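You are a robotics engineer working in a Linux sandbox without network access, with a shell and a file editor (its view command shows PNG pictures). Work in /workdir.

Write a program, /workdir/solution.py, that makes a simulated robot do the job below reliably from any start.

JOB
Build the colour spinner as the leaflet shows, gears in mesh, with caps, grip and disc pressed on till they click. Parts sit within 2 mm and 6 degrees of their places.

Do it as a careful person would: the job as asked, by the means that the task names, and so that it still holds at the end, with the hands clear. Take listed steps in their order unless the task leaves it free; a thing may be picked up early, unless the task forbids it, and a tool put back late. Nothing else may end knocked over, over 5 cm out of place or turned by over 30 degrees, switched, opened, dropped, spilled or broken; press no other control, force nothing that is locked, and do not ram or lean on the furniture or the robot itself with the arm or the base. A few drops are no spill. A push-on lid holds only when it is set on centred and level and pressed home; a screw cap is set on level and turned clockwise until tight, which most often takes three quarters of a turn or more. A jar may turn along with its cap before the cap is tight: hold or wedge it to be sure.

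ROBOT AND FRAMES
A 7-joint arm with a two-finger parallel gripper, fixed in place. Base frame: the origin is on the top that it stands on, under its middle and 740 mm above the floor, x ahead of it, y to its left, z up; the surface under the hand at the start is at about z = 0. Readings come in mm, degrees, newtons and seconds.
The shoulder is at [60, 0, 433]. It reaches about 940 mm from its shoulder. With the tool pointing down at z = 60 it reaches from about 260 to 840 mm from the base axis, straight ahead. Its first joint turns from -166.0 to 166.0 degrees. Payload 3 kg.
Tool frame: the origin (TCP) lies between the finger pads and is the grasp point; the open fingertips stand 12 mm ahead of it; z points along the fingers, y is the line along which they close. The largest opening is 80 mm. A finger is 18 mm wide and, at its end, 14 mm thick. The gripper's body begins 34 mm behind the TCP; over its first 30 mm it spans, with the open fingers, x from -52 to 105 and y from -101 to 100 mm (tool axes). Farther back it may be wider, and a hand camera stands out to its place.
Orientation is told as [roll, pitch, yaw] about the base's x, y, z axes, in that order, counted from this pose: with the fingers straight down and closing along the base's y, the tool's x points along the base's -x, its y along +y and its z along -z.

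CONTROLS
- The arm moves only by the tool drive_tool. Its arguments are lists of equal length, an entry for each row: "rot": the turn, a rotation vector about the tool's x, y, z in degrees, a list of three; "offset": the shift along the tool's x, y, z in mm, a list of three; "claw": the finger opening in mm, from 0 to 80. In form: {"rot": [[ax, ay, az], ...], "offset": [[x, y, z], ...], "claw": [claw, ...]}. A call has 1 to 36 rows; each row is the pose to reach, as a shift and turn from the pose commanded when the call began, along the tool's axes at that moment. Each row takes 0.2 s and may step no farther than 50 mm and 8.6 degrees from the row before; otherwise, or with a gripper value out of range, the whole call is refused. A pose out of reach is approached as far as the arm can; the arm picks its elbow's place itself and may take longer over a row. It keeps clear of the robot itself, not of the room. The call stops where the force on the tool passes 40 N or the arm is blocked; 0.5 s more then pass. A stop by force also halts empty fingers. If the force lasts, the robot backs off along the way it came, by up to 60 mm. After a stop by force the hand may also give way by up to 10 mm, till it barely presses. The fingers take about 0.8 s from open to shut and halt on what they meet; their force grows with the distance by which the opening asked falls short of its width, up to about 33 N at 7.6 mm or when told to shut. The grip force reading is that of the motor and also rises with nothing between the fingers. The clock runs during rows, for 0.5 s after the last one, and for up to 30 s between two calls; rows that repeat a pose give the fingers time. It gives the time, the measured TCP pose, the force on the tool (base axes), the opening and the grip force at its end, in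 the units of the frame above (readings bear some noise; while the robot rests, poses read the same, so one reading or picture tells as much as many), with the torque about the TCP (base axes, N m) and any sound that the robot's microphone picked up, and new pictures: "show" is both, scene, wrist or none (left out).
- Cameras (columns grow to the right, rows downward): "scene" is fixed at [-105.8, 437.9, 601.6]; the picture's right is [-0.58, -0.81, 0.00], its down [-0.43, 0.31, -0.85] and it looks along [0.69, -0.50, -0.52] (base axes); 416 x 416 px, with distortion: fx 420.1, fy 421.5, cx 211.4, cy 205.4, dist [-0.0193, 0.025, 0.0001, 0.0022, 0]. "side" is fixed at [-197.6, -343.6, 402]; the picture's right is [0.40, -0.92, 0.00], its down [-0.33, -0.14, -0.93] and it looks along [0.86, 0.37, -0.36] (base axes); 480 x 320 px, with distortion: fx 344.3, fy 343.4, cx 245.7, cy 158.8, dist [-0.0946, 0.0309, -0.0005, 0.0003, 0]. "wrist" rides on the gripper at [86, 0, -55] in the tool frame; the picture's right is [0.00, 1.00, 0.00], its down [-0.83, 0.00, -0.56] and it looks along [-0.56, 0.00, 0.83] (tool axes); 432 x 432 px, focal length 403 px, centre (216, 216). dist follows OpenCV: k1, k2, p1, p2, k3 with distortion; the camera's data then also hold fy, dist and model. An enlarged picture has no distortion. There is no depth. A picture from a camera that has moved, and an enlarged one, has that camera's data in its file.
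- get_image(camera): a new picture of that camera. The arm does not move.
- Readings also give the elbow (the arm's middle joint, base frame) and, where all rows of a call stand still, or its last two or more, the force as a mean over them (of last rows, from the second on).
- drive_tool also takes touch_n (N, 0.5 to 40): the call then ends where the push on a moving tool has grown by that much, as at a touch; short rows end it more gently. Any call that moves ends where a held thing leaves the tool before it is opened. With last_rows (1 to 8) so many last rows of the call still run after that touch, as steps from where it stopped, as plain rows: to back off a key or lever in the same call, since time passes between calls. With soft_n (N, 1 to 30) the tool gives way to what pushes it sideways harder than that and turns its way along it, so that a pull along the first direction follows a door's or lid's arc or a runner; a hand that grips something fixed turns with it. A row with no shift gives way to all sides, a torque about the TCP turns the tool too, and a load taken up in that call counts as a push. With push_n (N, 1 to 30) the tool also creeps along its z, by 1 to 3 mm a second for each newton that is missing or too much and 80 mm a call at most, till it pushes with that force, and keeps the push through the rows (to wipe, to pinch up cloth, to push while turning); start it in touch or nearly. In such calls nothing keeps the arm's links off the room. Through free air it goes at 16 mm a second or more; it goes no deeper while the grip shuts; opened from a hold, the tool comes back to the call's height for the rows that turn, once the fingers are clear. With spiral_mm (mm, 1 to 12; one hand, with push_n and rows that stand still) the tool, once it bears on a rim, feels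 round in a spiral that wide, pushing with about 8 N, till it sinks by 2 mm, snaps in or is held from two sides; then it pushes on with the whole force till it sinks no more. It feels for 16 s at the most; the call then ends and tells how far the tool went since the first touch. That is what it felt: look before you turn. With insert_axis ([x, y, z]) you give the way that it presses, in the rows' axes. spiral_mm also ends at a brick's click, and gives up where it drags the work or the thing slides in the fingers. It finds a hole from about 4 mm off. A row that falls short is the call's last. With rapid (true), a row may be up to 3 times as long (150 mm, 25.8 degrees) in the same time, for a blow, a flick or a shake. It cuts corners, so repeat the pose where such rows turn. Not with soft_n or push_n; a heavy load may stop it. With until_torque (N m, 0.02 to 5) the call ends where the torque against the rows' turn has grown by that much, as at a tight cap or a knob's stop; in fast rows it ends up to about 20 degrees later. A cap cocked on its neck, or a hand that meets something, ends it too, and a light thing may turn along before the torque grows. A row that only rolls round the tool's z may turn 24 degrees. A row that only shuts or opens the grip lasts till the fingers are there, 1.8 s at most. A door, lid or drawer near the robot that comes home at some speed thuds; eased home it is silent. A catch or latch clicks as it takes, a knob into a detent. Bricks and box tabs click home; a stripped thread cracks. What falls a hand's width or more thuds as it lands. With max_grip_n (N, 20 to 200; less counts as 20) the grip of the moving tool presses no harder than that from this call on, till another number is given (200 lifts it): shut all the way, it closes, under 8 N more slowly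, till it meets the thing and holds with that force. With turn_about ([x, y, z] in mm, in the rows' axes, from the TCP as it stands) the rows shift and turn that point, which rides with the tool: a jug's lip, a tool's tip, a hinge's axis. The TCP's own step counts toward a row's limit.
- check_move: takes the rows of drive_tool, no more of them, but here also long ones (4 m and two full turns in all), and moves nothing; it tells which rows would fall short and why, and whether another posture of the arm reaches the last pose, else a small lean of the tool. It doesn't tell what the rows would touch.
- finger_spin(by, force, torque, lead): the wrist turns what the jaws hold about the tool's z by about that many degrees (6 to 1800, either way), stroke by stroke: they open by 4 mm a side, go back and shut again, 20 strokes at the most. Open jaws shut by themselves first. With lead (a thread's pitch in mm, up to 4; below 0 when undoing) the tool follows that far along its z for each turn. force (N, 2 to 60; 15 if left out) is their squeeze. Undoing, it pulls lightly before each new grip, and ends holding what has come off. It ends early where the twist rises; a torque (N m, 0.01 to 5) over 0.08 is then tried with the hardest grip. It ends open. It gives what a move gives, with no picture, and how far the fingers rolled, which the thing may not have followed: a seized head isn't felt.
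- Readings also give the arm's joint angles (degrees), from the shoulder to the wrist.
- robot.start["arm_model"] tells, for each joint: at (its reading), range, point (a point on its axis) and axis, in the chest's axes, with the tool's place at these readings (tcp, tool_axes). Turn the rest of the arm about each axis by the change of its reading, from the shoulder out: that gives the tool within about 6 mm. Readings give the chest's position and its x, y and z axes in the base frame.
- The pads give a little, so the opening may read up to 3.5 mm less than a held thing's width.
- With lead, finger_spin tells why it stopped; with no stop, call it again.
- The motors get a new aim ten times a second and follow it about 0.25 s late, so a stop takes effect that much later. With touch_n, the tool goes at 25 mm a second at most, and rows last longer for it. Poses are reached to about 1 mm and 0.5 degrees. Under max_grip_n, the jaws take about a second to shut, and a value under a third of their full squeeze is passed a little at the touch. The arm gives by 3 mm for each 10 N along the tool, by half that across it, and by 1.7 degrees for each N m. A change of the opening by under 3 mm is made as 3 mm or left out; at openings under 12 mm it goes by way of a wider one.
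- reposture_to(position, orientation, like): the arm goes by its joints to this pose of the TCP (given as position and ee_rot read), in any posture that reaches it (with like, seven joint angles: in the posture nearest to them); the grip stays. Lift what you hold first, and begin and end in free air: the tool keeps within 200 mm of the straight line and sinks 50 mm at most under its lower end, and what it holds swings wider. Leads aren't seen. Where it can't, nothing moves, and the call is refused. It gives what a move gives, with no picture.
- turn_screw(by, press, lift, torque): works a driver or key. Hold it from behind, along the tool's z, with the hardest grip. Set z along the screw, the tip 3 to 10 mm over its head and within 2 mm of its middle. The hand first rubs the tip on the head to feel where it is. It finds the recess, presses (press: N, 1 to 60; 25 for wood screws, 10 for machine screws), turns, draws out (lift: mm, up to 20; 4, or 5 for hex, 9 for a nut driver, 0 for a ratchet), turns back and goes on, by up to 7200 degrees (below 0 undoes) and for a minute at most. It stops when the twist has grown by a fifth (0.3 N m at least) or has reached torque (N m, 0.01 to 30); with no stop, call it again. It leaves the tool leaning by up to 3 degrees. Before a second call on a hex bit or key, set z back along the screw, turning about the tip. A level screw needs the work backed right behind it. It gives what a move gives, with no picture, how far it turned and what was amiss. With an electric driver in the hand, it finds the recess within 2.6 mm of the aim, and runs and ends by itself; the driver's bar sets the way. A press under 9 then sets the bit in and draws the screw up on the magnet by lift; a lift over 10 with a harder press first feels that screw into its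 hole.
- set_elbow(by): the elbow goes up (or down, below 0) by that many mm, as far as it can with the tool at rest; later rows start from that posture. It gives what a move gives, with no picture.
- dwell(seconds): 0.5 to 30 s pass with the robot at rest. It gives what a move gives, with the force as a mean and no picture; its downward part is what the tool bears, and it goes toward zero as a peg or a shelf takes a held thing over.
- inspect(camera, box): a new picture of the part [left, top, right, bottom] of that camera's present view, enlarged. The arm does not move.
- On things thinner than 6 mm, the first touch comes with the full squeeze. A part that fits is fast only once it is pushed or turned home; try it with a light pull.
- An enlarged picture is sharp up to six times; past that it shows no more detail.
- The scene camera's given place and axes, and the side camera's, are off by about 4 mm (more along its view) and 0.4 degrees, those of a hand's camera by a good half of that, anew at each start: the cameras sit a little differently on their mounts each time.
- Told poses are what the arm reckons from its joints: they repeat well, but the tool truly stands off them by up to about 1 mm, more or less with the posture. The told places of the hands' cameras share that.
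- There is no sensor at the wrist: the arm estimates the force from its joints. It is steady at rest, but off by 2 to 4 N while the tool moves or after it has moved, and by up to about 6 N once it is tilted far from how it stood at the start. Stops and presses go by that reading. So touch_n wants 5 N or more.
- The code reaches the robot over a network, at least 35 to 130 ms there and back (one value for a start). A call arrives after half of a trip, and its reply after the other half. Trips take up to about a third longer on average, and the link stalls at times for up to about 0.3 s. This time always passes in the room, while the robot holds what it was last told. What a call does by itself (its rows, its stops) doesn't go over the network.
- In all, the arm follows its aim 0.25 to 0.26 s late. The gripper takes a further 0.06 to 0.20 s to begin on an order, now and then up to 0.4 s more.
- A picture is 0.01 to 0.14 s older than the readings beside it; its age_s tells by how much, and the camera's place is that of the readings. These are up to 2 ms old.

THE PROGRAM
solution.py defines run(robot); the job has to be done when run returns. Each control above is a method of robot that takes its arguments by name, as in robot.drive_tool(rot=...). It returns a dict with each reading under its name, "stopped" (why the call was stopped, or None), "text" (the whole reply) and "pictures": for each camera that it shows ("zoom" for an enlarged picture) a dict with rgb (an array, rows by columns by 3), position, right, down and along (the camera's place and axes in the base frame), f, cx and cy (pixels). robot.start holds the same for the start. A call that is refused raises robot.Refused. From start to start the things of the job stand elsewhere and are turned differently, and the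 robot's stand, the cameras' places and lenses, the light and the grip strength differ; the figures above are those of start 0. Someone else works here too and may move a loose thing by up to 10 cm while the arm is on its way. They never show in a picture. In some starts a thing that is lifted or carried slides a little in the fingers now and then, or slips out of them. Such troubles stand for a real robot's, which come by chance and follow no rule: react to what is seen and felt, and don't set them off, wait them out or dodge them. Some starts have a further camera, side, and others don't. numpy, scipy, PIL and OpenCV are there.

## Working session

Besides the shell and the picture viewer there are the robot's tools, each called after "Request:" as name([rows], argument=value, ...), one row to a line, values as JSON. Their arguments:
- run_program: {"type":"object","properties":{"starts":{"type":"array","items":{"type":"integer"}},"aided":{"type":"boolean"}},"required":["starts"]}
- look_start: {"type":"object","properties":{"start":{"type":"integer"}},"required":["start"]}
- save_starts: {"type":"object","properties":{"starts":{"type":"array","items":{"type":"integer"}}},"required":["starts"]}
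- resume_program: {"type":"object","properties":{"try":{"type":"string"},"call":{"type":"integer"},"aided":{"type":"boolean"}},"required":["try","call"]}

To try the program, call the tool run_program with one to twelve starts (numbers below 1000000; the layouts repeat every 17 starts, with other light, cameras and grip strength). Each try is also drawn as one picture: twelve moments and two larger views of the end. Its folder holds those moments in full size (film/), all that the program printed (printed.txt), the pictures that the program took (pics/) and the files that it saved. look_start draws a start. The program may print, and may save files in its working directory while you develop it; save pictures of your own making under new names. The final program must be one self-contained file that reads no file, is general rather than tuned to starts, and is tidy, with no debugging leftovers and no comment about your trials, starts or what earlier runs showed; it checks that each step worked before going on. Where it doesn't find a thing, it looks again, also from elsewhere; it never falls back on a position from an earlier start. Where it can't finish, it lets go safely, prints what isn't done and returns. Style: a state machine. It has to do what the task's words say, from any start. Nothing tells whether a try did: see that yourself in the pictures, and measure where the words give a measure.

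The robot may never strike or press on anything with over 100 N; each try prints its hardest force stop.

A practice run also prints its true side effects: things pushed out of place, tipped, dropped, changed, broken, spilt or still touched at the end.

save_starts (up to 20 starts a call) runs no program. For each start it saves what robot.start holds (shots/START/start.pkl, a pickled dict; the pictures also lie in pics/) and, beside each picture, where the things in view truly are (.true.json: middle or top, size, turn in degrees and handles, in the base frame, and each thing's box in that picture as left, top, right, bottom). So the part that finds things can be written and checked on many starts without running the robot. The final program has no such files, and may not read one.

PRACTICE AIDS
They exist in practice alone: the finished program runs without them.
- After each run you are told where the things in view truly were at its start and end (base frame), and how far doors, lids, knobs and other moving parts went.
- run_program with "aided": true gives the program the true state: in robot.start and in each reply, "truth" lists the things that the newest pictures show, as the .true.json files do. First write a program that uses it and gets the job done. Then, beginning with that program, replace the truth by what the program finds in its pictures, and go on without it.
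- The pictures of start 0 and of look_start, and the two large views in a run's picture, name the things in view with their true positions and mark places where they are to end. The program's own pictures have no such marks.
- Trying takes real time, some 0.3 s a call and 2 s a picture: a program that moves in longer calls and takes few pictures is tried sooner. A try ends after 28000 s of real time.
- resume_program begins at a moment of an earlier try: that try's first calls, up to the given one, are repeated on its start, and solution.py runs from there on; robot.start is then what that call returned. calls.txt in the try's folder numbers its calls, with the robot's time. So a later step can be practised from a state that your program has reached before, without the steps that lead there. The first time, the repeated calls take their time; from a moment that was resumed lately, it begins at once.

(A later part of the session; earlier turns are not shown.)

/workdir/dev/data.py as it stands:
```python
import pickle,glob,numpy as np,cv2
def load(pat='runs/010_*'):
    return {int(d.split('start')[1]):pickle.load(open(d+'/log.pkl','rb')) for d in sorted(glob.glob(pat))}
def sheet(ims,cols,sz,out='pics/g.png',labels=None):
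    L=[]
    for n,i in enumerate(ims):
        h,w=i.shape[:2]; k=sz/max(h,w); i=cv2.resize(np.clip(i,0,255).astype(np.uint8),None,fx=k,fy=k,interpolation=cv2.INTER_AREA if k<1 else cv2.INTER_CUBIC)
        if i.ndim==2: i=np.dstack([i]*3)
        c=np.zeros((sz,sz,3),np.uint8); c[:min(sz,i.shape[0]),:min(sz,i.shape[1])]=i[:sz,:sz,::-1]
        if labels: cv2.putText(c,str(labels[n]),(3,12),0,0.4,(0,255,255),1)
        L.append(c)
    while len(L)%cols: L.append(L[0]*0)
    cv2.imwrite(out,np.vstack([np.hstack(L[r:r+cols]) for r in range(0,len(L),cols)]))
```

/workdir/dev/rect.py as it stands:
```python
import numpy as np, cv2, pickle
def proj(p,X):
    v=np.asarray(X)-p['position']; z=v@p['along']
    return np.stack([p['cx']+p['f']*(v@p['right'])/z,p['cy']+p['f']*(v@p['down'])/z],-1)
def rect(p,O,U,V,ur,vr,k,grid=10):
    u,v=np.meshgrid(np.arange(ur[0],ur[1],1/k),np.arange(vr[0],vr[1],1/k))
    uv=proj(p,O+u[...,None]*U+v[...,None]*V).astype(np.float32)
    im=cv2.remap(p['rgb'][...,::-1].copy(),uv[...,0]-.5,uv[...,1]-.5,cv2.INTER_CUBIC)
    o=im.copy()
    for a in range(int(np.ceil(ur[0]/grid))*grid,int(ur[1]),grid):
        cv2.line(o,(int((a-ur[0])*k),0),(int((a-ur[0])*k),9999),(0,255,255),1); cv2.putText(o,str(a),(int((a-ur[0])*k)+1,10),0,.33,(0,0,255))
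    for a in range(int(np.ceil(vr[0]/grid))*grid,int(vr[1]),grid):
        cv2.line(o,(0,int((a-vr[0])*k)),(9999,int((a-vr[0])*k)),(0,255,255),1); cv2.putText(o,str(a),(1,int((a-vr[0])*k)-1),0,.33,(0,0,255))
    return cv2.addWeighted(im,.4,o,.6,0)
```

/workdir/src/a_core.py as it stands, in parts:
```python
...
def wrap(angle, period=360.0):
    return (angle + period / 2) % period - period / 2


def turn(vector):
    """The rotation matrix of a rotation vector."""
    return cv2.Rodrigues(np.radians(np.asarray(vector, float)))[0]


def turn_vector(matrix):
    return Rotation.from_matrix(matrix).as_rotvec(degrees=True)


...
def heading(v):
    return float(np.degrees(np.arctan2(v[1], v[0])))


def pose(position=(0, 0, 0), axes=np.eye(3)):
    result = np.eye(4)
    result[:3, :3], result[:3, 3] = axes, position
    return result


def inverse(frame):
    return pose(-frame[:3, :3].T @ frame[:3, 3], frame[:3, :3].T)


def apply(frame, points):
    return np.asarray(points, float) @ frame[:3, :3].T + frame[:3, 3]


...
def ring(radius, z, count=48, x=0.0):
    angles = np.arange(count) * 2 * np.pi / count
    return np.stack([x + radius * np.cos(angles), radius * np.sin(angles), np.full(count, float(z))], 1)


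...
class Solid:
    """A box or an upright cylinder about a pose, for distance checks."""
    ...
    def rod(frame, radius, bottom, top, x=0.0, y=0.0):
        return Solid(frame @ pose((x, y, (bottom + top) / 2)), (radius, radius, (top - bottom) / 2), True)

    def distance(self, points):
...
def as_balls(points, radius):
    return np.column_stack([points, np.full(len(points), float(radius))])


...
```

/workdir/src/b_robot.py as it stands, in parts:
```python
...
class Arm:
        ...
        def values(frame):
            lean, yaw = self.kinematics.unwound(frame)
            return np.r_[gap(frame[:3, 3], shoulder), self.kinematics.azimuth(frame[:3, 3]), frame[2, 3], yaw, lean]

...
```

View /workdir/pics/g.png

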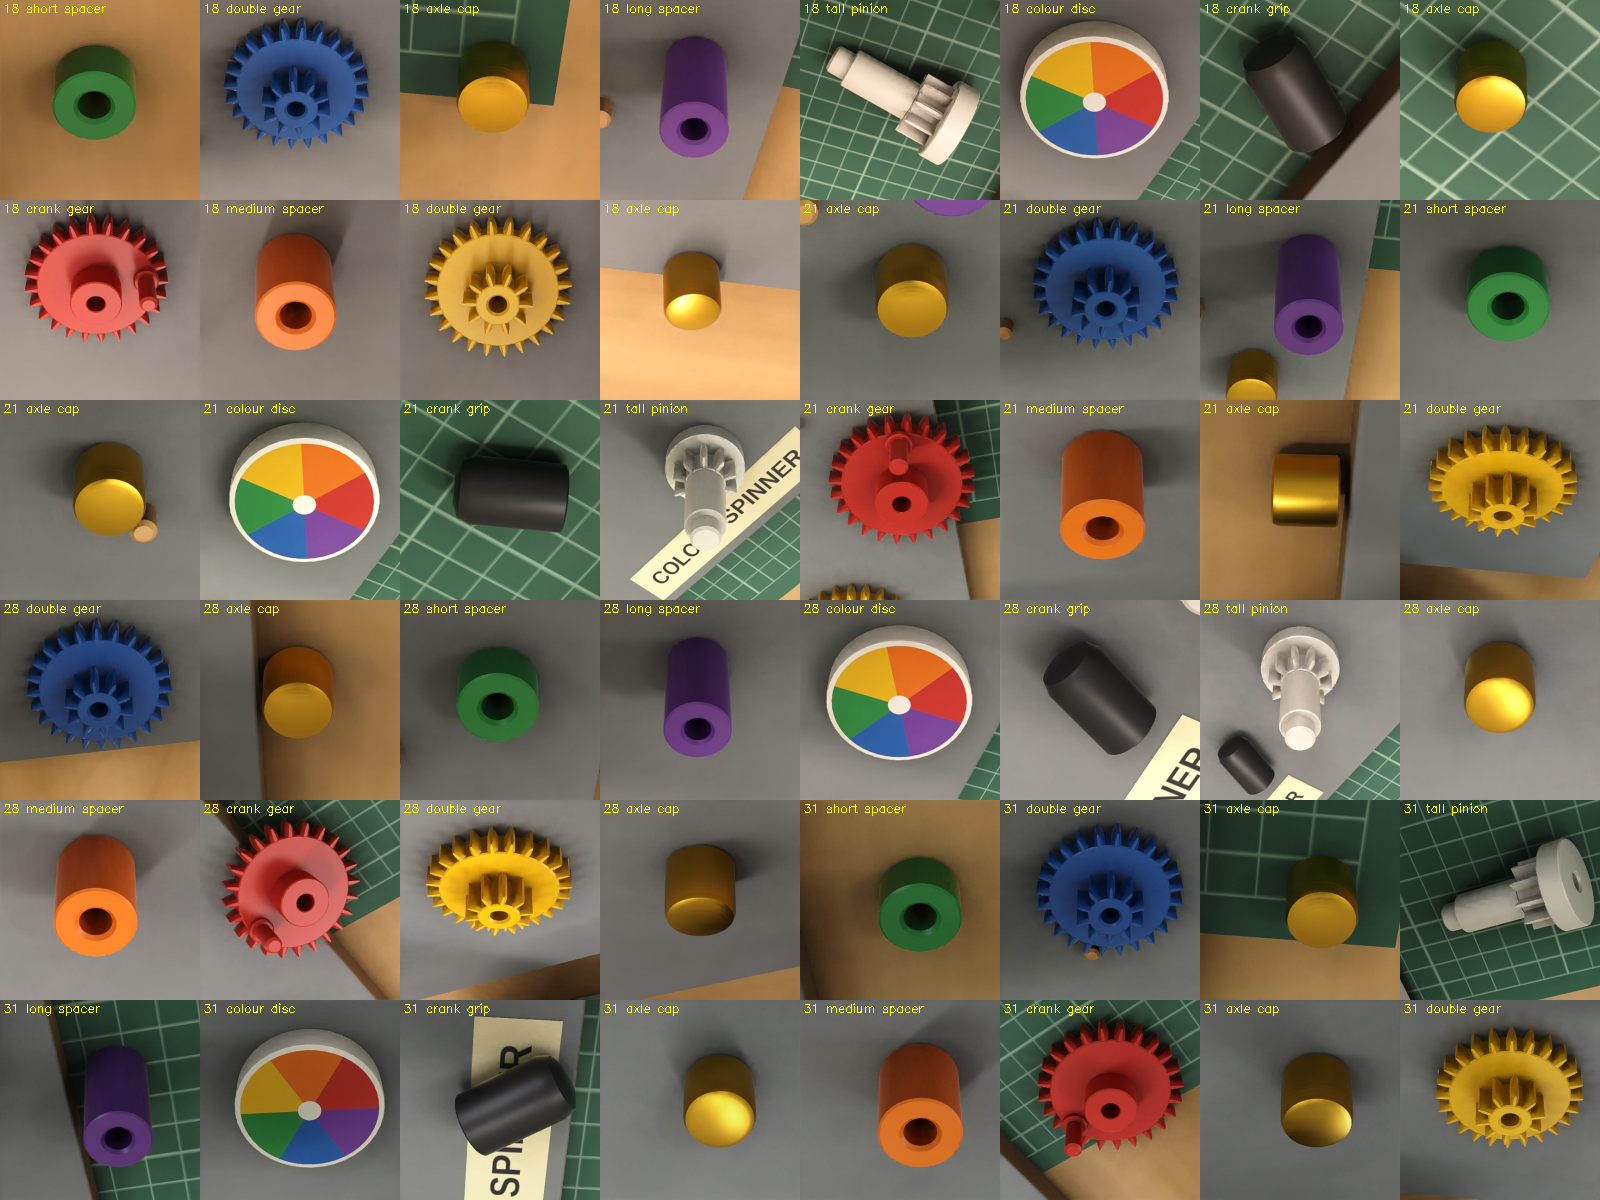

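```bash
cd /workdir && cat > dev/t_stand.py <<'E'
import sys; sys.path.insert(0,'dev')
from data import *
from rect import *
D=load()
ims=[];lab=[]
for s in D:
    e=[e for e in D[s]['log'] if e['name']=='survey'][2]
    ims.append(rect(e['pic'],np.array([0,0,102.]),np.array([0,1.,0]),np.array([1.,0,0]),(-200,280),(0,260),1.0,40)[...,::-1]); lab.append(s)
sheet(ims,3,480,labels=lab)
im=cv2.imread('pics/g.png'); cv2.imwrite('pics/g.png',np.vstack([im[i*480:i*480+260] for i in range(3)]))
ims=[]
for s in D:
    t=[t for t in D[s]['truth'] if t['name']=='gear plate'][0]; a=np.radians(t['yaw']); U=np.array([np.cos(a),np.sin(a),0]); V=np.array([np.sin(a),-np.cos(a),0])
    L=[rect(e['pic'],np.array(t['centre'][:2]+[17.]),U,V,r,(-70,150),1.1,1000) for e,r in zip([e for e in D[s]['log'] if e['name']=='survey'],((-340,-100),(-100,100),(100,340)))]
    ims.append(np.hstack(L))
cv2.imwrite('pics/h.png',np.vstack([np.hstack(ims[i:i+2]) for i in range(0,8,2)]))
E
python3 dev/t_stand.py
```

```text
(no output)
```

View /workdir/pics/g.png

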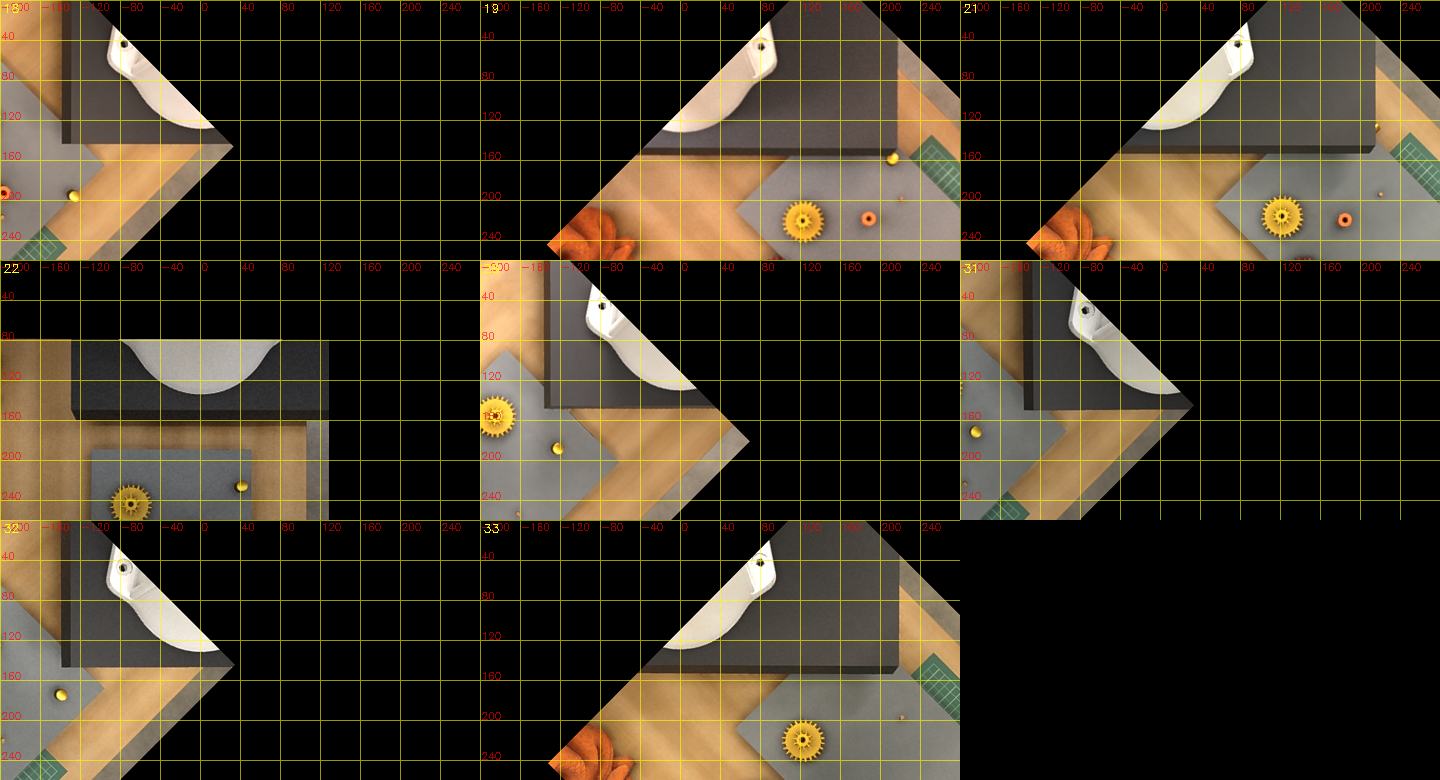

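View /workdir/pics/h.png

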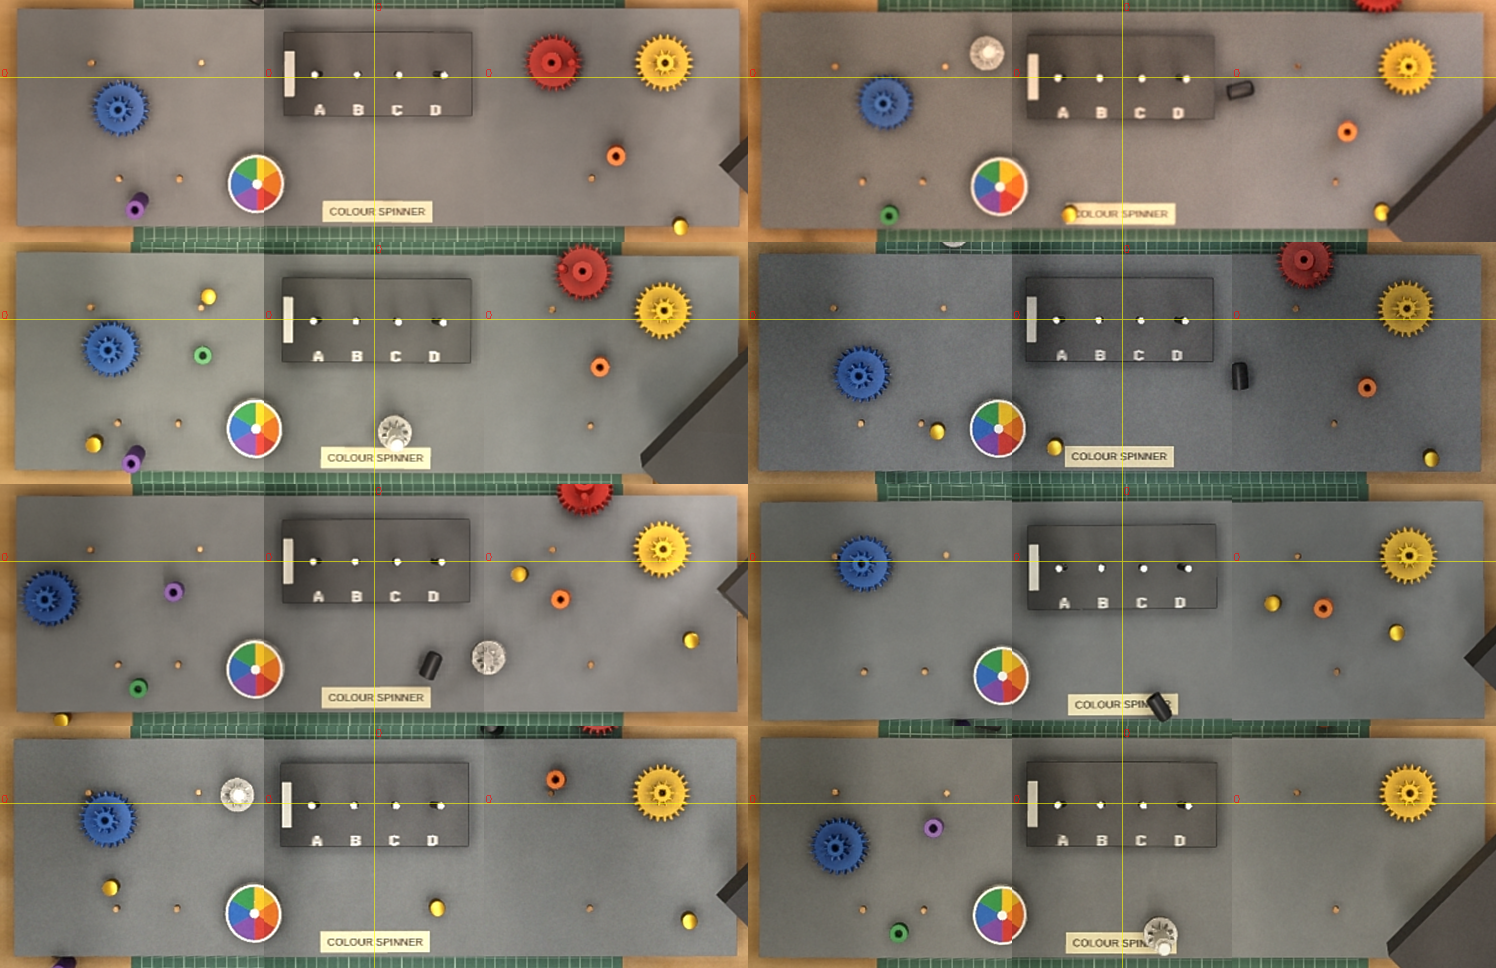

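```bash
cd /workdir && python3 - <<'E'
import sys,pickle; sys.path.insert(0,'dev')
from data import *
L=pickle.load(open('runs/008_start0/log.pkl','rb'))
print(type(L), [ (e['name'],list(e.keys())) for e in L][:40])
sheet([e['pic']['rgb'] for e in L][:20],5,310,labels=[e['name'] for e in L])
E
```

```text
<class 'list'> [('pinion0', ['name', 'pic', 'p', 'R', 'truth']), ('pinion1', ['name', 'pic', 'p', 'R', 'truth']), ('green0', ['name', 'pic', 'p', 'R', 'truth']), ('green1', ['name', 'pic', 'p', 'R', 'truth']), ('g', ['name', 'pic', 'p', 'R', 'truth']), ('blue0', ['name', 'pic', 'p', 'R', 'truth']), ('blue1', ['name', 'pic', 'p', 'R', 'truth']), ('b', ['name', 'pic', 'p', 'R', 'truth']), ('orange0', ['name', 'pic', 'p', 'R', 'truth']), ('orange1', ['name', 'pic', 'p', 'R', 'truth']), ('o', ['name', 'pic', 'p', 'R', 'truth'])]
```

View /workdir/pics/g.png

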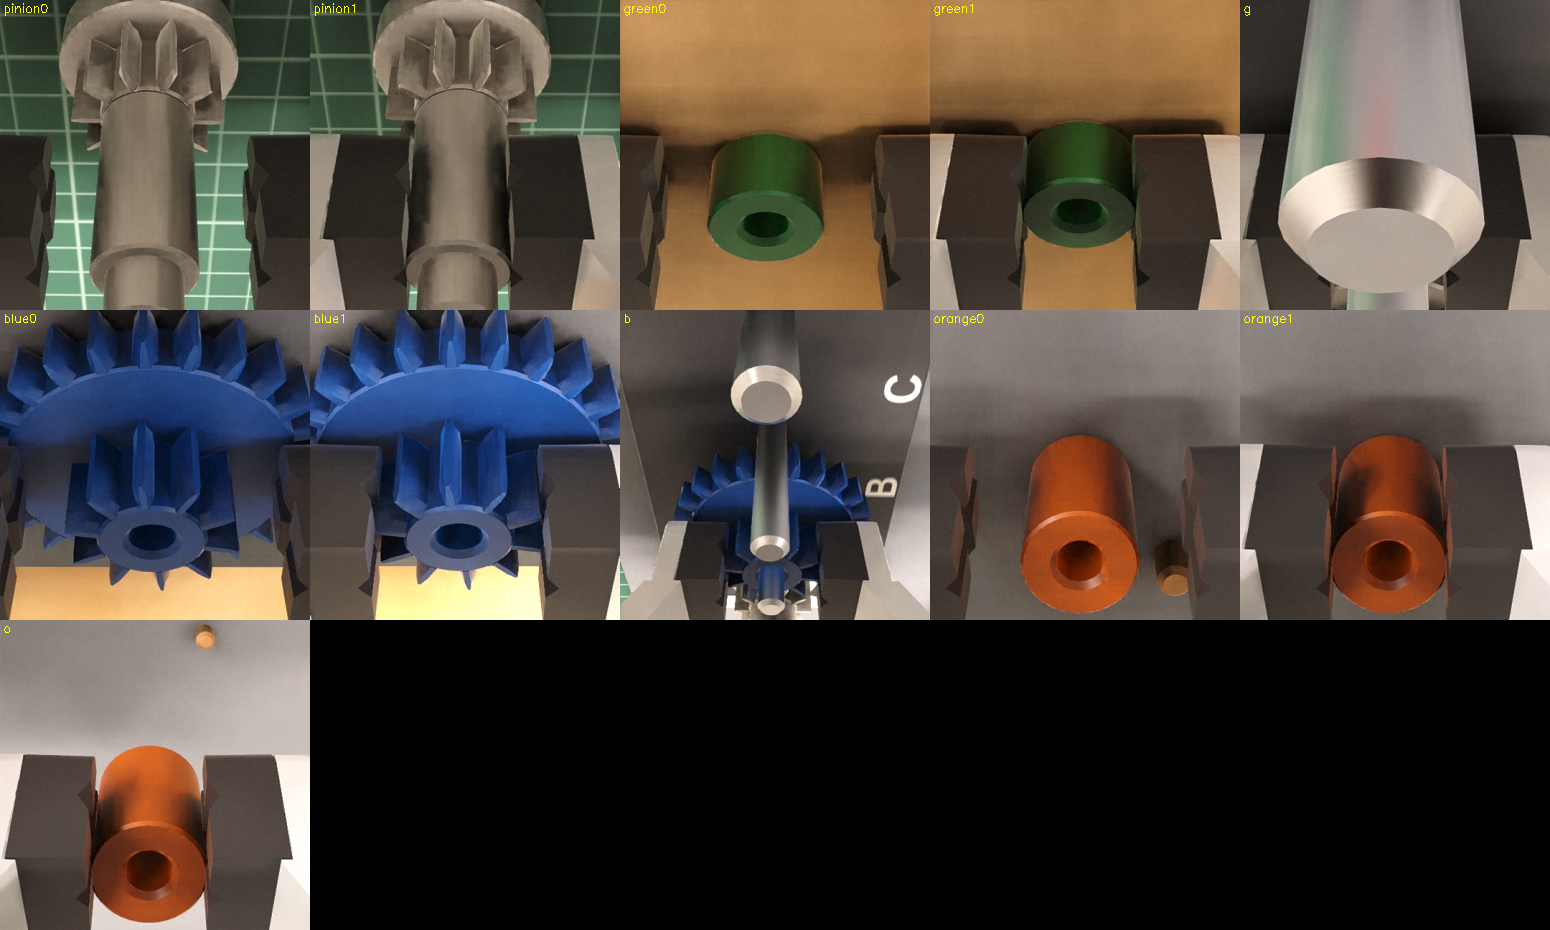

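```bash
cd /workdir && cat > src/c_kit.py <<'E'


# ---------------------------------------------------------------- the kit, in the plate's frame

BOARD = (np.array([-330.0, -140.0, 0.0]), np.array([330.0, 60.0, 12.0]))
PLATE = (np.array([-85.0, -38.0, 12.0]), np.array([85.0, 38.0, 22.0]))
BOARD_TOP, PLATE_TOP = BOARD[1][2], PLATE[1][2]
AXLES = {'A': (-52.05, 62.0), 'B': (-17.35, 59.0), 'C': (17.35, 69.0), 'D': (52.05, 79.0)}
PEGS = [(-260, 12), (-160, 12), (160, 12), (260, 12), (-235, -95), (-180, -95), (-110, -97), (195, -95), (250, -95)]
# The white bar and the letters A to D on the plate: middle, half size and area.
MARKS = [((-80.0, 0.0), (4.0, 20.5), 328.0), ((-51.7, -31.0), (4.5, 4.5), 45.0), ((-17.8, -31.0), (4.5, 4.5), 52.0),
         ((15.9, -31.0), (4.5, 4.5), 33.0), ((50.1, -31.0), (4.5, 4.5), 44.0)]
CRANK_RADIUS = 17.0


@dataclass(frozen=True)
class Tier:
    """A round section of a part. With teeth, radius is that of their roots and tip that of their tips."""
    bottom: float
    top: float
    radius: float
    teeth: int = 0
    tip: float = 0.0
    x: float = 0.0
    chamfer: float = 0.25


class Shape:
    """A part's form: convex pieces for drawing its outline, and rods and balls for distance checks."""

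    def __init__(self, tiers, held_at, top_holes=(), foot_holes=(), lies=None):
        self.tiers, self.held_at, self.lies = tiers, held_at, lies
        self.height = max(tier.top for tier in tiers)
        self.radius = max(max(tier.radius, tier.tip) for tier in tiers)
        self.middle = Z * self.height / 2
        self.size = float(np.hypot(self.radius, self.height / 2))
        teeth = [tier.teeth for tier in tiers if tier.teeth]
        self.pitch = 360 / max(teeth) if teeth else None
        self.period = 360 if any(tier.x for tier in tiers) or not teeth else 360 / np.gcd.reduce(teeth)
        self.pieces = [piece for tier in tiers for piece in self.pieces_of(tier)]
        face = max(tier.top for tier in tiers if not tier.x)
        self.pieces += [(ring(radius, face), face + 0.1 + n / 10, 1) for n, radius in enumerate(top_holes)]
        self.pieces += [(ring(radius, 0), -0.1 - n / 10, -1) for n, radius in enumerate(foot_holes)]
        self.balls = as_balls(np.vstack([ring(max(tier.radius, tier.tip), z, 24, tier.x) for tier in tiers
                                         for z in np.linspace(tier.bottom, tier.top, 3)]), 0)

    @staticmethod
    def pieces_of(tier):
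        """Corner points, the level that orders the drawing, and the way that a flat piece faces."""
        level = (tier.bottom + tier.top) / 2
        face = ring(tier.radius - tier.chamfer, tier.top, x=tier.x)
        foot = ring(tier.radius - 0.25, tier.bottom, x=tier.x)
        wall = [ring(tier.radius, z, x=tier.x) for z in (tier.bottom + 0.25, tier.top - tier.chamfer)]
        pieces = [(np.vstack([face, foot] + wall), level, 0), (face, level + 0.05, 1), (foot, level - 0.05, -1)]
        if tier.teeth:
            tooth = [(r, side * width, z) for r, width in ((tier.radius, 1.3), (tier.tip, 0.3)) for side in (-1, 1)
                     for z in (tier.bottom + width, tier.top - width)]
            tooth = np.array(tooth + [(tier.radius, 0, tier.bottom), (tier.radius, 0, tier.top)])
            pieces += [(tooth @ turn(Z * 360 * n / tier.teeth).T, level, 0) for n in range(tier.teeth)]
        return pieces

    def solids(self, frame):
        return [Solid.rod(frame, max(tier.radius, tier.tip), tier.bottom, tier.top, tier.x) for tier in self.tiers]


def spacer(length):
    return Shape([Tier(0, length, 8)], (2, length), (4.3, 3.3), (4.3, 3.3), lies=(90, 8))


WHEEL = Tier(0, 8, 21.1, 24, 25.5, chamfer=0)
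PINION = Shape([Tier(0, 8, 15), Tier(8, 20, 7.5, 10, 11.7, chamfer=0), Tier(20, 44, 7), Tier(44, 51, 5, chamfer=0.6)],
               (24, 44), foot_holes=(4.3, 3.3), lies=(102, 11))
DOUBLE_GEAR = Shape([WHEEL, Tier(8, 19, 7.5, 10, 11.7, chamfer=0)], (9.5, 19), (4.3, 3.3))
CRANK_GEAR = Shape([WHEEL, Tier(8, 19, 9), Tier(8, 10.5, 4.4, x=CRANK_RADIUS), Tier(10.5, 25, 3, x=CRANK_RADIUS, chamfer=0.8)],
                   (9.5, 19), (4.3, 3.3))
CAP = Shape([Tier(0, 13, 7, chamfer=0.8)], (2, 13), foot_holes=(4, 3), lies=(90, 7))
GRIP = Shape([Tier(0, 24, 7.5, chamfer=1.5)], (2, 24), foot_holes=(4.2, 3.2), lies=(90, 7.5))
DISC = Shape([Tier(0, 11, 26)], (2, 11), top_holes=(24.3, 4))


@dataclass(frozen=True)
class Kind:
    """A kind of part. Its colour is a hue and a least saturation of log(red / green), log(blue / green), or a word."""
    name: str
    shape: Shape
    colour: object
    count: int = 1


WHITE_PINION = Kind('tall pinion', PINION, 'white')
SHORT_SPACER = Kind('short spacer', spacer(10), (221, 0.55))
MEDIUM_SPACER = Kind('medium spacer', spacer(20), (-52, 0.7))
LONG_SPACER = Kind('long spacer', spacer(30), (57, 0.35))
BLUE_GEAR = Kind('blue gear', DOUBLE_GEAR, (130, 0.3))
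YELLOW_GEAR = Kind('yellow gear', DOUBLE_GEAR, (-80, 0.75))
RED_GEAR = Kind('crank gear', CRANK_GEAR, (-7, 0.35))
GOLD_CAP = Kind('axle cap', CAP, (-80, 0.65), 3)
BLACK_GRIP = Kind('crank grip', GRIP, 'black')
COLOUR_DISC = Kind('colour disc', DISC, 'rainbow')
KINDS = [COLOUR_DISC, BLUE_GEAR, YELLOW_GEAR, RED_GEAR, WHITE_PINION, LONG_SPACER, SHORT_SPACER, MEDIUM_SPACER,
         BLACK_GRIP, GOLD_CAP]
E
cat > src/d_view.py <<'E'


# ---------------------------------------------------------------- pictures

def blurred(image, sigma):
    return cv2.GaussianBlur(image, (0, 0), sigma)


def sample(image, pixels, outside=None):
    pixels = pixels.astype(np.float32)
    border = dict(borderMode=cv2.BORDER_REPLICATE) if outside is None else dict(borderValue=(outside,) * 3)
    return cv2.remap(image, pixels[..., 0], pixels[..., 1], cv2.INTER_LINEAR, **border)


def grid(frame, low, high, spacing, z):
    """Points on a level of a frame, as the rows (y) and columns (x) of a picture."""
    xs, ys = np.meshgrid(*[np.arange(a, b + spacing / 2, spacing) for a, b in zip(low, high)])
    return apply(frame, np.stack([xs, ys, np.full_like(xs, z)], -1))


class Camera:
    """What is learnt about the wrist camera: its true seat on its mount and its colour balance."""

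    def __init__(self):
        self.seat = np.eye(4)
        self.gains = np.ones(3, np.float32)


class View:
    """A picture of the wrist camera."""

    def __init__(self, picture, camera):
        left, _, right = np.linalg.svd(np.stack([picture[key] for key in ('right', 'down', 'along')], 1))
        self.told = pose(picture['position'], left @ right)
        self.camera, self.raw = camera, picture['rgb'].astype(np.float32)
        self.f, self.centre = picture['f'], np.array([picture['cx'], picture['cy']]) - 0.5
        self.size = np.array(self.raw.shape[1::-1])

    @property
    def frame(self):
        return self.told @ self.camera.seat

    @property
    def eye(self):
        return self.frame[:3, 3]

    @property
    def rgb(self):
        return self.raw * self.camera.gains

    def project(self, points):
        local = apply(inverse(self.frame), points)
        return self.centre + self.f * local[..., :2] / np.maximum(local[..., 2:], 1)

    def ray(self, pixels):
        return np.insert((np.asarray(pixels, float) - self.centre) / self.f, 2, 1, -1) @ self.frame[:3, :3].T

    def ground(self, pixels, z):
        ray = self.ray(pixels)
        return self.eye + ray * (z - self.eye[2]) / np.minimum(ray[..., 2:], -0.05)

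    def scale(self, point):
        """Pixels per mm at a point."""
        return self.f / apply(inverse(self.frame), point)[2]

    def shows(self, pixels, margin=0):
        return ((pixels >= margin) & (pixels <= self.size - 1 - margin)).all(-1)

    def hidden(self, points, solids):
        """Which points lie behind one of the solids."""
        points = np.asarray(points, float)
        result = np.zeros(len(points), bool)
        ways = self.eye - points
        ways /= np.linalg.norm(ways, axis=1, keepdims=True)
        for solid in solids:
            along = ((solid.middle - points) * ways).sum(1)
            near = ~result & (np.linalg.norm(points + along[:, None] * ways - solid.middle, axis=1) < solid.reach)
            steps = np.maximum(along[near, None] + np.linspace(-solid.reach, solid.reach, 31), 1.0)
            result[near] = solid.distance(points[near, None] + steps[..., None] * ways[near, None]).min(1, initial=1) < 0
        return result


def likeness(rgb, colour):
    """How much each pixel looks like a part of that colour: above 0 for a hue, higher than round it for a word."""
    logs = np.log(rgb + 8)
    red, blue = logs[..., 0] - logs[..., 1], logs[..., 2] - logs[..., 1]
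    saturation = np.hypot(red, blue)
    if colour == 'white':
        return logs[..., 2] - 2 * np.maximum(saturation - 0.1, 0)
    if colour == 'black':
        return -logs.max(-1) - 2 * np.maximum(saturation - 0.1, 0)
    if colour == 'rainbow':
        return logs.max(-1)
    hue, least = colour
    cos, sin = np.cos(np.radians(hue)), np.sin(np.radians(hue))
    along, across = red * cos + blue * sin, np.abs(blue * cos - red * sin)
    return np.clip(along - least - 3 * np.maximum(across - 0.15 * along, 0), -0.5, 0.5)


# ---------------------------------------------------------------- the plate

def find_plate(view):
    """The plate's frame by its dark top and white marks, and how well they match (up to 1)."""
    spacing = 2.0
    points = grid(np.eye(4), (-96, -48), (96, 48), spacing / 4, 0)[..., :2]
    template = np.where((np.abs(points) < PLATE[1][:2]).all(-1), 0.0, 0.3)
    for middle, half, area in MARKS:
        template[(np.abs(points - middle) < half).all(-1)] = 1.2 * area / (4 * half[0] * half[1])
    template = cv2.resize(template.astype(np.float32), (97, 49), interpolation=cv2.INTER_AREA)
    bright = blurred(np.log(view.rgb.min(-1) + 8), 0.8)
    centre = view.ground(view.size / 2, PLATE_TOP) * (1, 1, 0)
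    best = (0.0, None)
    for yaw in np.arange(0, 360, 3):
        points = grid(pose(centre, turn(Z * yaw)), (-340, -340), (340, 340), spacing, PLATE_TOP)
        pixels = view.project(points)
        scores = cv2.matchTemplate(sample(bright, pixels), template, cv2.TM_CCOEFF_NORMED)
        rows, columns = scores.shape
        inside = view.shows(pixels)
        scores *= inside[24:24 + rows, 4:4 + columns] & inside[24:24 + rows, 92:92 + columns]
        _, score, _, (column, row) = cv2.minMaxLoc(scores)
        if score > best[0]:
            best = (score, pose(points[row + 24, column + 48] * (1, 1, 0), turn(Z * yaw)))
    return best


def see_marks(view, plate, slack, blockers=()):
    """The marks that the picture shows whole near where they should be: their places on the plate, and their pixels."""
    bright = np.log(view.rgb.min(-1) + 8)
    found = []
    for middle, half, area in MARKS:
        middle, reach = np.array(middle), np.array(half) + slack + 1
        points = grid(plate, middle - reach, middle + reach, 0.2, PLATE_TOP)
        pixels = view.project(points)
        patch = np.exp(sample(bright, pixels))
        low, high = np.percentile(patch, (20, 99.5))
        count, labels, stats, _ = cv2.connectedComponentsWithStats((patch > (low + high) / 2).astype(np.uint8))
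        if count < 2 or high < 1.4 * low:
            continue
        misfits = np.abs(np.log(stats[1:, 4] * 0.04 / area))
        blob = labels == 1 + misfits.argmin()
        whole = view.shows(pixels[blob], 2).all() and not view.hidden(points[blob][::20], blockers).any()
        if whole and misfits.min() < (0.08 if area > 100 else 0.3) and not blob[[0, -1]].any() and not blob[:, [0, -1]].any():
            found.append((np.r_[middle, PLATE_TOP], view.project(points[blob].mean(0))))
    return found


def adjust(sightings, plate, camera=None):
    """The plate's frame that best explains the marks seen, and the misfit. Given the camera, its seat is found too."""
    def residuals(values):
        frame = plate @ pose(values[:3], turn(Z * values[3]))
        if camera:
            camera.seat = pose(values[4:7], turn(values[7:]))
        errors = [(view.project(apply(frame, place)) - pixel) / view.scale(frame[:3, 3])
                  for view, marks in sightings for place, pixel in marks]
        priors = [frame[2, 3] / 1.0, *(values[4:7] / 2.5), *(values[7:] / 0.3)] if camera else [values[2] / 0.02]
        return np.r_[np.ravel(errors) / 0.3, priors]

    solution = least_squares(residuals, np.zeros(10 if camera else 4), loss='soft_l1', diff_step=None)
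    misfit = 0.3 * float(np.percentile(np.abs(residuals(solution.x)[:-7 if camera else -1]), 80))
    return plate @ pose(solution.x[:3], turn(Z * solution.x[3])), misfit


def balance(view, plate):
    """Channel gains that make the board grey."""
    pixels = view.project(grid(plate, BOARD[0][:2] + 8, BOARD[1][:2] - 8, 4, BOARD_TOP))
    grey = np.median(sample(view.raw, pixels)[view.shows(pixels)], axis=0)
    return (grey[1] / grey).astype(np.float32)
E
cat > dev/lib.py <<'E'
import sys,glob,os
for _f in sorted(glob.glob('/workdir/src/*.py')):
    exec(compile(open(_f).read(),_f,'exec'))
sys.path.insert(0,'/workdir/dev')
from data import *
np.set_printoptions(precision=2,suppress=True,linewidth=170)
E
cat > dev/t_plate.py <<'E'
exec(open('dev/lib.py').read())
import time
D=load(); out={}
for s,d in D.items():
    cam=Camera(); L=d['log']; t=[t for t in d['truth'] if t['name']=='gear plate'][0]
    t0=time.time(); v=View(L[0]['pic'],cam); sc,P=find_plate(v); cam.gains=balance(v,P)
    print(s,'score %.2f'%sc,P[:2,3]-t['centre'][:2],wrap(heading(P[:3,0])-t['yaw']),'%.1fs'%(time.time()-t0),cam.gains)
    S=[]
    for e in L:
        if e['name']=='plate':
            v=View(e['pic'],cam); m=see_marks(v,P,7 if not S else 4); S.append((v,m)); P,mis=adjust(S,P,cam)
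    S=[(v,see_marks(v,P,2)) for v,m in S]; P,mis=adjust(S,P,cam)
    print('  ',[len(m) for v,m in S],'mis %.2f'%mis,P[:3,3]-(t['centre'][:2]+[0]),'%.2f'%wrap(heading(P[:3,0])-t['yaw']),cam.seat[:3,3],turn_vector(cam.seat[:3,:3]))
    out[s]=(cam.seat,cam.gains,P)
    R=np.array([[np.r_[apply(inverse(P),v.ground(px,P[2,3]+22))[:2]-pl[:2]] for pl,px in m] for v,m in S if len(m)==5])
    print('   ',R.mean(0).ravel())
pickle.dump(out,open('dev/cal.pkl','wb'))
E
python3 dev/t_plate.py
```

```text
18 score 0.77 [-5.17  2.11] 0.0 0.9s [0.91 1.   1.08]
   [4, 4, 5, 5, 4, 4] mis 0.37 [-0.81  0.27  0.73] -0.16 [2.24 1.89 4.08] [-0.09 -0.16 -0.12]
    [ 1.11  0.69 -0.31 -0.4  -0.1   0.01  0.05  0.01  0.3   0.07]
19 score 0.79 [-1.26 -0.42] 0.0 0.8s [0.88 1.   1.12]
   [4, 4, 5, 3, 3, 4] mis 0.45 [-0.39 -0.65 -0.06] -0.08 [-0.19 -1.23  1.87] [ 0.17 -0.1  -0.26]
    [ 1.02  0.72 -0.38 -0.51 -0.15 -0.1  -0.01 -0.04  0.28 -0.02]
21 score 0.79 [-2.17 -1.87] 0.0 0.8s [0.98 1.   1.08]
   [4, 1, 0, 0, 4, 4] mis 0.26 [-4.17 -5.14 -1.13] -0.24 [-2.63 -3.59  3.81] [-0.05 -0.04 -0.01]
    [nan]
22 score 0.73 [1.1  0.86] 0.0 0.8s [1.01 1.   1.  ]
   [4, 4, 5, 5, 4, 4] mis 0.40 [-0.4   1.37  0.5 ] -0.02 [ 1.21 -1.09  2.82] [ 0.1  -0.13 -0.24]
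    [ 1.38  0.54 -0.19 -0.5  -0.1  -0.09 -0.03 -0.02  0.15  0.07]
28 score 0.80 [-1.78  1.58] 0.0 0.8s [0.97 1.   1.06]
   [4, 4, 5, 5, 4, 4] mis 0.42 [0.46 0.41 0.36] 0.10 [1.4 1.1 1.2] [-0.08 -0.21 -0.15]
    [ 1.08  0.68 -0.37 -0.36 -0.2   0.01 -0.08  0.04  0.17  0.13]
31 score 0.79 [4.25 4.7 ] 0.0 0.8s [1.   1.   1.04]
   [4, 0, 0, 0, 4, 4] mis 0.11 [1.36 5.12 0.35] 0.49 [ 0.04 -1.36  3.99] [ 0.09 -0.18 -0.01]
    [nan]
32 score 0.78 [-0.58  2.03] 0.0 0.8s [1.   1.   1.04]
   [4, 4, 5, 5, 4, 4] mis 0.34 [-0.    1.87  0.78] 0.34 [ 0.16 -0.39  3.19] [ 0.1  -0.07 -0.3 ]
    [ 1.34  0.54 -0.18 -0.48 -0.1  -0.1  -0.06 -0.06  0.06  0.03]
33 score 0.76 [-0.1  -0.04] 0.0 0.8s [0.97 1.   1.08]
   [4, 4, 5, 5, 4, 4] mis 0.37 [-0.8   0.16  0.58] 0.00 [ 0.55 -0.16  8.08] [ 0.05 -0.19 -0.37]
    [ 1.17  0.7  -0.33 -0.37 -0.21 -0.01 -0.07  0.01  0.12  0.1 ]/workdir/dev/t_plate.py:16: RuntimeWarning: Mean of empty slice.
  print('   ',R.mean(0).ravel())
numpy/_core/_methods.py:144: RuntimeWarning: invalid value encountered in scalar divide
  ret = ret.dtype.type(ret / rcount)
```

```bash
cd /workdir && cat > dev/t_ba.py <<'E'
exec(open('dev/lib.py').read())
D=load(); out={}; ALL={}
for s,d in D.items():
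    cam=Camera(); L=d['log']; t=[t for t in d['truth'] if t['name']=='gear plate'][0]
    v=View(L[0]['pic'],cam); sc,P=find_plate(v); cam.gains=balance(v,P)
    S=[]
    for e in L:
        if e['name']=='plate':
            v=View(e['pic'],cam); m=see_marks(v,P,10); S.append((v,m)); P,mis=adjust(S,P,cam)
    S=[(v,see_marks(v,P,3)) for v,m in S]; P,mis=adjust(S,P,cam)
    print(s,[''.join(str([mm[0][0] for mm in MARKS].index(p[0])) for p,_ in m) for v,m in S],mis)
    # free marks
    M0=np.array([np.r_[m[0],22] for m in MARKS]); xs=[m[0][0] for m in MARKS]
    def res(x):
        cam.seat=pose(x[:3],turn(x[3:6])); M=x[6:].reshape(5,3)
        return np.r_[np.ravel([(v.project(apply(P,M[xs.index(p[0])]))-px)/v.scale(P[:3,3]) for v,m in S for p,px in m])/.15,x[:3]/2.5,x[3:6]/.3,(M[:,2]-M[:,2].mean())/.3,(M[:,2].mean()-22)/1]
    r=least_squares(res,np.r_[np.zeros(6),M0.ravel()],loss='soft_l1'); res(r.x)
    M=r.x[6:].reshape(5,3); 
    a=heading(M[4]-M[1]); Mn=(M-M[1:].mean(0))@turn(Z*a)
    print('   ',r.x[:6],'rms %.2f'%(np.sqrt(np.mean(r.fun[:-12]**2))*.15),Mn.ravel(),M[:,2].mean())
    ALL[s]=Mn
print(np.median(list(ALL.values()),0))
E
python3 dev/t_ba.py
```

```text
18 ['1234', '0134', '01234', '01234', '1234', '1234'] 0.36316837994929657
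    [ 1.95  1.83  1.34 -0.13 -0.08  0.23] rms 0.23 [-78.58  32.67   0.1  -51.65  -0.07  -0.11 -17.19   0.14  -0.03  17.02   0.     0.04  51.82  -0.07   0.1 ] 22.142954381262278
19 ['1234', '0134', '01234', '012', '124', '1234'] 0.4425722490248121
    [-0.67 -1.29  1.05  0.15  0.04  0.06] rms 0.15 [-77.99  32.39  -0.14 -51.21  -0.07  -0.16 -16.98   0.17  -0.02  16.79  -0.03   0.05  51.4   -0.07   0.14] 21.996452772088357
21 ['1234', '014', '01234', '01234', '124', '1234'] 0.38343608682205116
    [-1.47  2.11  2.37  0.04  0.04 -0.09] rms 0.10 [-78.48  32.48  -0.15 -51.58  -0.06  -0.03 -17.18   0.14   0.04  17.01  -0.02  -0.08  51.74  -0.06   0.07] 21.769204813128727
22 ['1234', '0124', '01234', '01234', '1234', '1234'] 0.3921512998577606
    [ 0.87 -1.34  0.86  0.05 -0.03  0.02] rms 0.20 [-78.17  32.32   0.11 -51.41  -0.09   0.04 -17.2    0.17  -0.06  16.96   0.01  -0.    51.65  -0.09   0.02] 21.98460670222001
28 ['1234', '014', '01234', '01234', '1234', '1234'] 0.4381024687742101
    [ 0.93  0.72 -1.52 -0.18 -0.08  0.14] rms 0.10 [-78.63  32.53   0.23 -51.67  -0.08   0.02 -17.21   0.15  -0.02  17.02   0.01  -0.08  51.86  -0.08   0.08] 22.035312407354112
31 ['1234', '0134', '01234', '01234', '1234', '1234'] 0.33751087283075454
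    [-2.99 -0.01  2.1   0.1  -0.18  0.02] rms 0.11 [-78.28  32.37  -0.07 -51.44  -0.06   0.01 -17.16   0.13   0.05  16.91  -0.01  -0.05  51.7   -0.06  -0.01] 21.835085508849094
32 ['1234', '014', '01234', '01234', '1234', '1234'] 0.3245367078156748
    [-0.1  -0.59  2.07  0.04  0.01 -0.05] rms 0.09 [-77.94  32.18   0.02 -51.2   -0.08  -0.03 -17.09   0.16   0.02  16.84   0.01   0.    51.46  -0.08   0.01] 22.00176467028151
33 ['1234', '0134', '01234', '01234', '1234', '1234'] 0.37177178850087883
    [ 0.11 -0.2   5.79  0.05 -0.07 -0.1 ] rms 0.20 [-78.42  32.47   0.11 -51.54  -0.08  -0.02 -17.19   0.15  -0.03  16.96   0.01   0.01  51.77  -0.08   0.05] 21.965071954594983
[[-78.35  32.43   0.06]
 [-51.49  -0.08  -0.02]
 [-17.18   0.15  -0.02]
 [ 16.96   0.     0.  ]
 [ 51.72  -0.08   0.06]]
```

```bash
cd /workdir && python3 - <<'E'
import sys; sys.path.insert(0,'dev')
from data import *
D=load()
ims=[];lab=[]
for s in (18,22):
    for e in D[s]['log']:
        if e['name'] in('plate',): ims.append(e['pic']['rgb']); lab.append(f"{s}")
sheet(ims,4,400,labels=lab)
E
```

```text
(no output)
```

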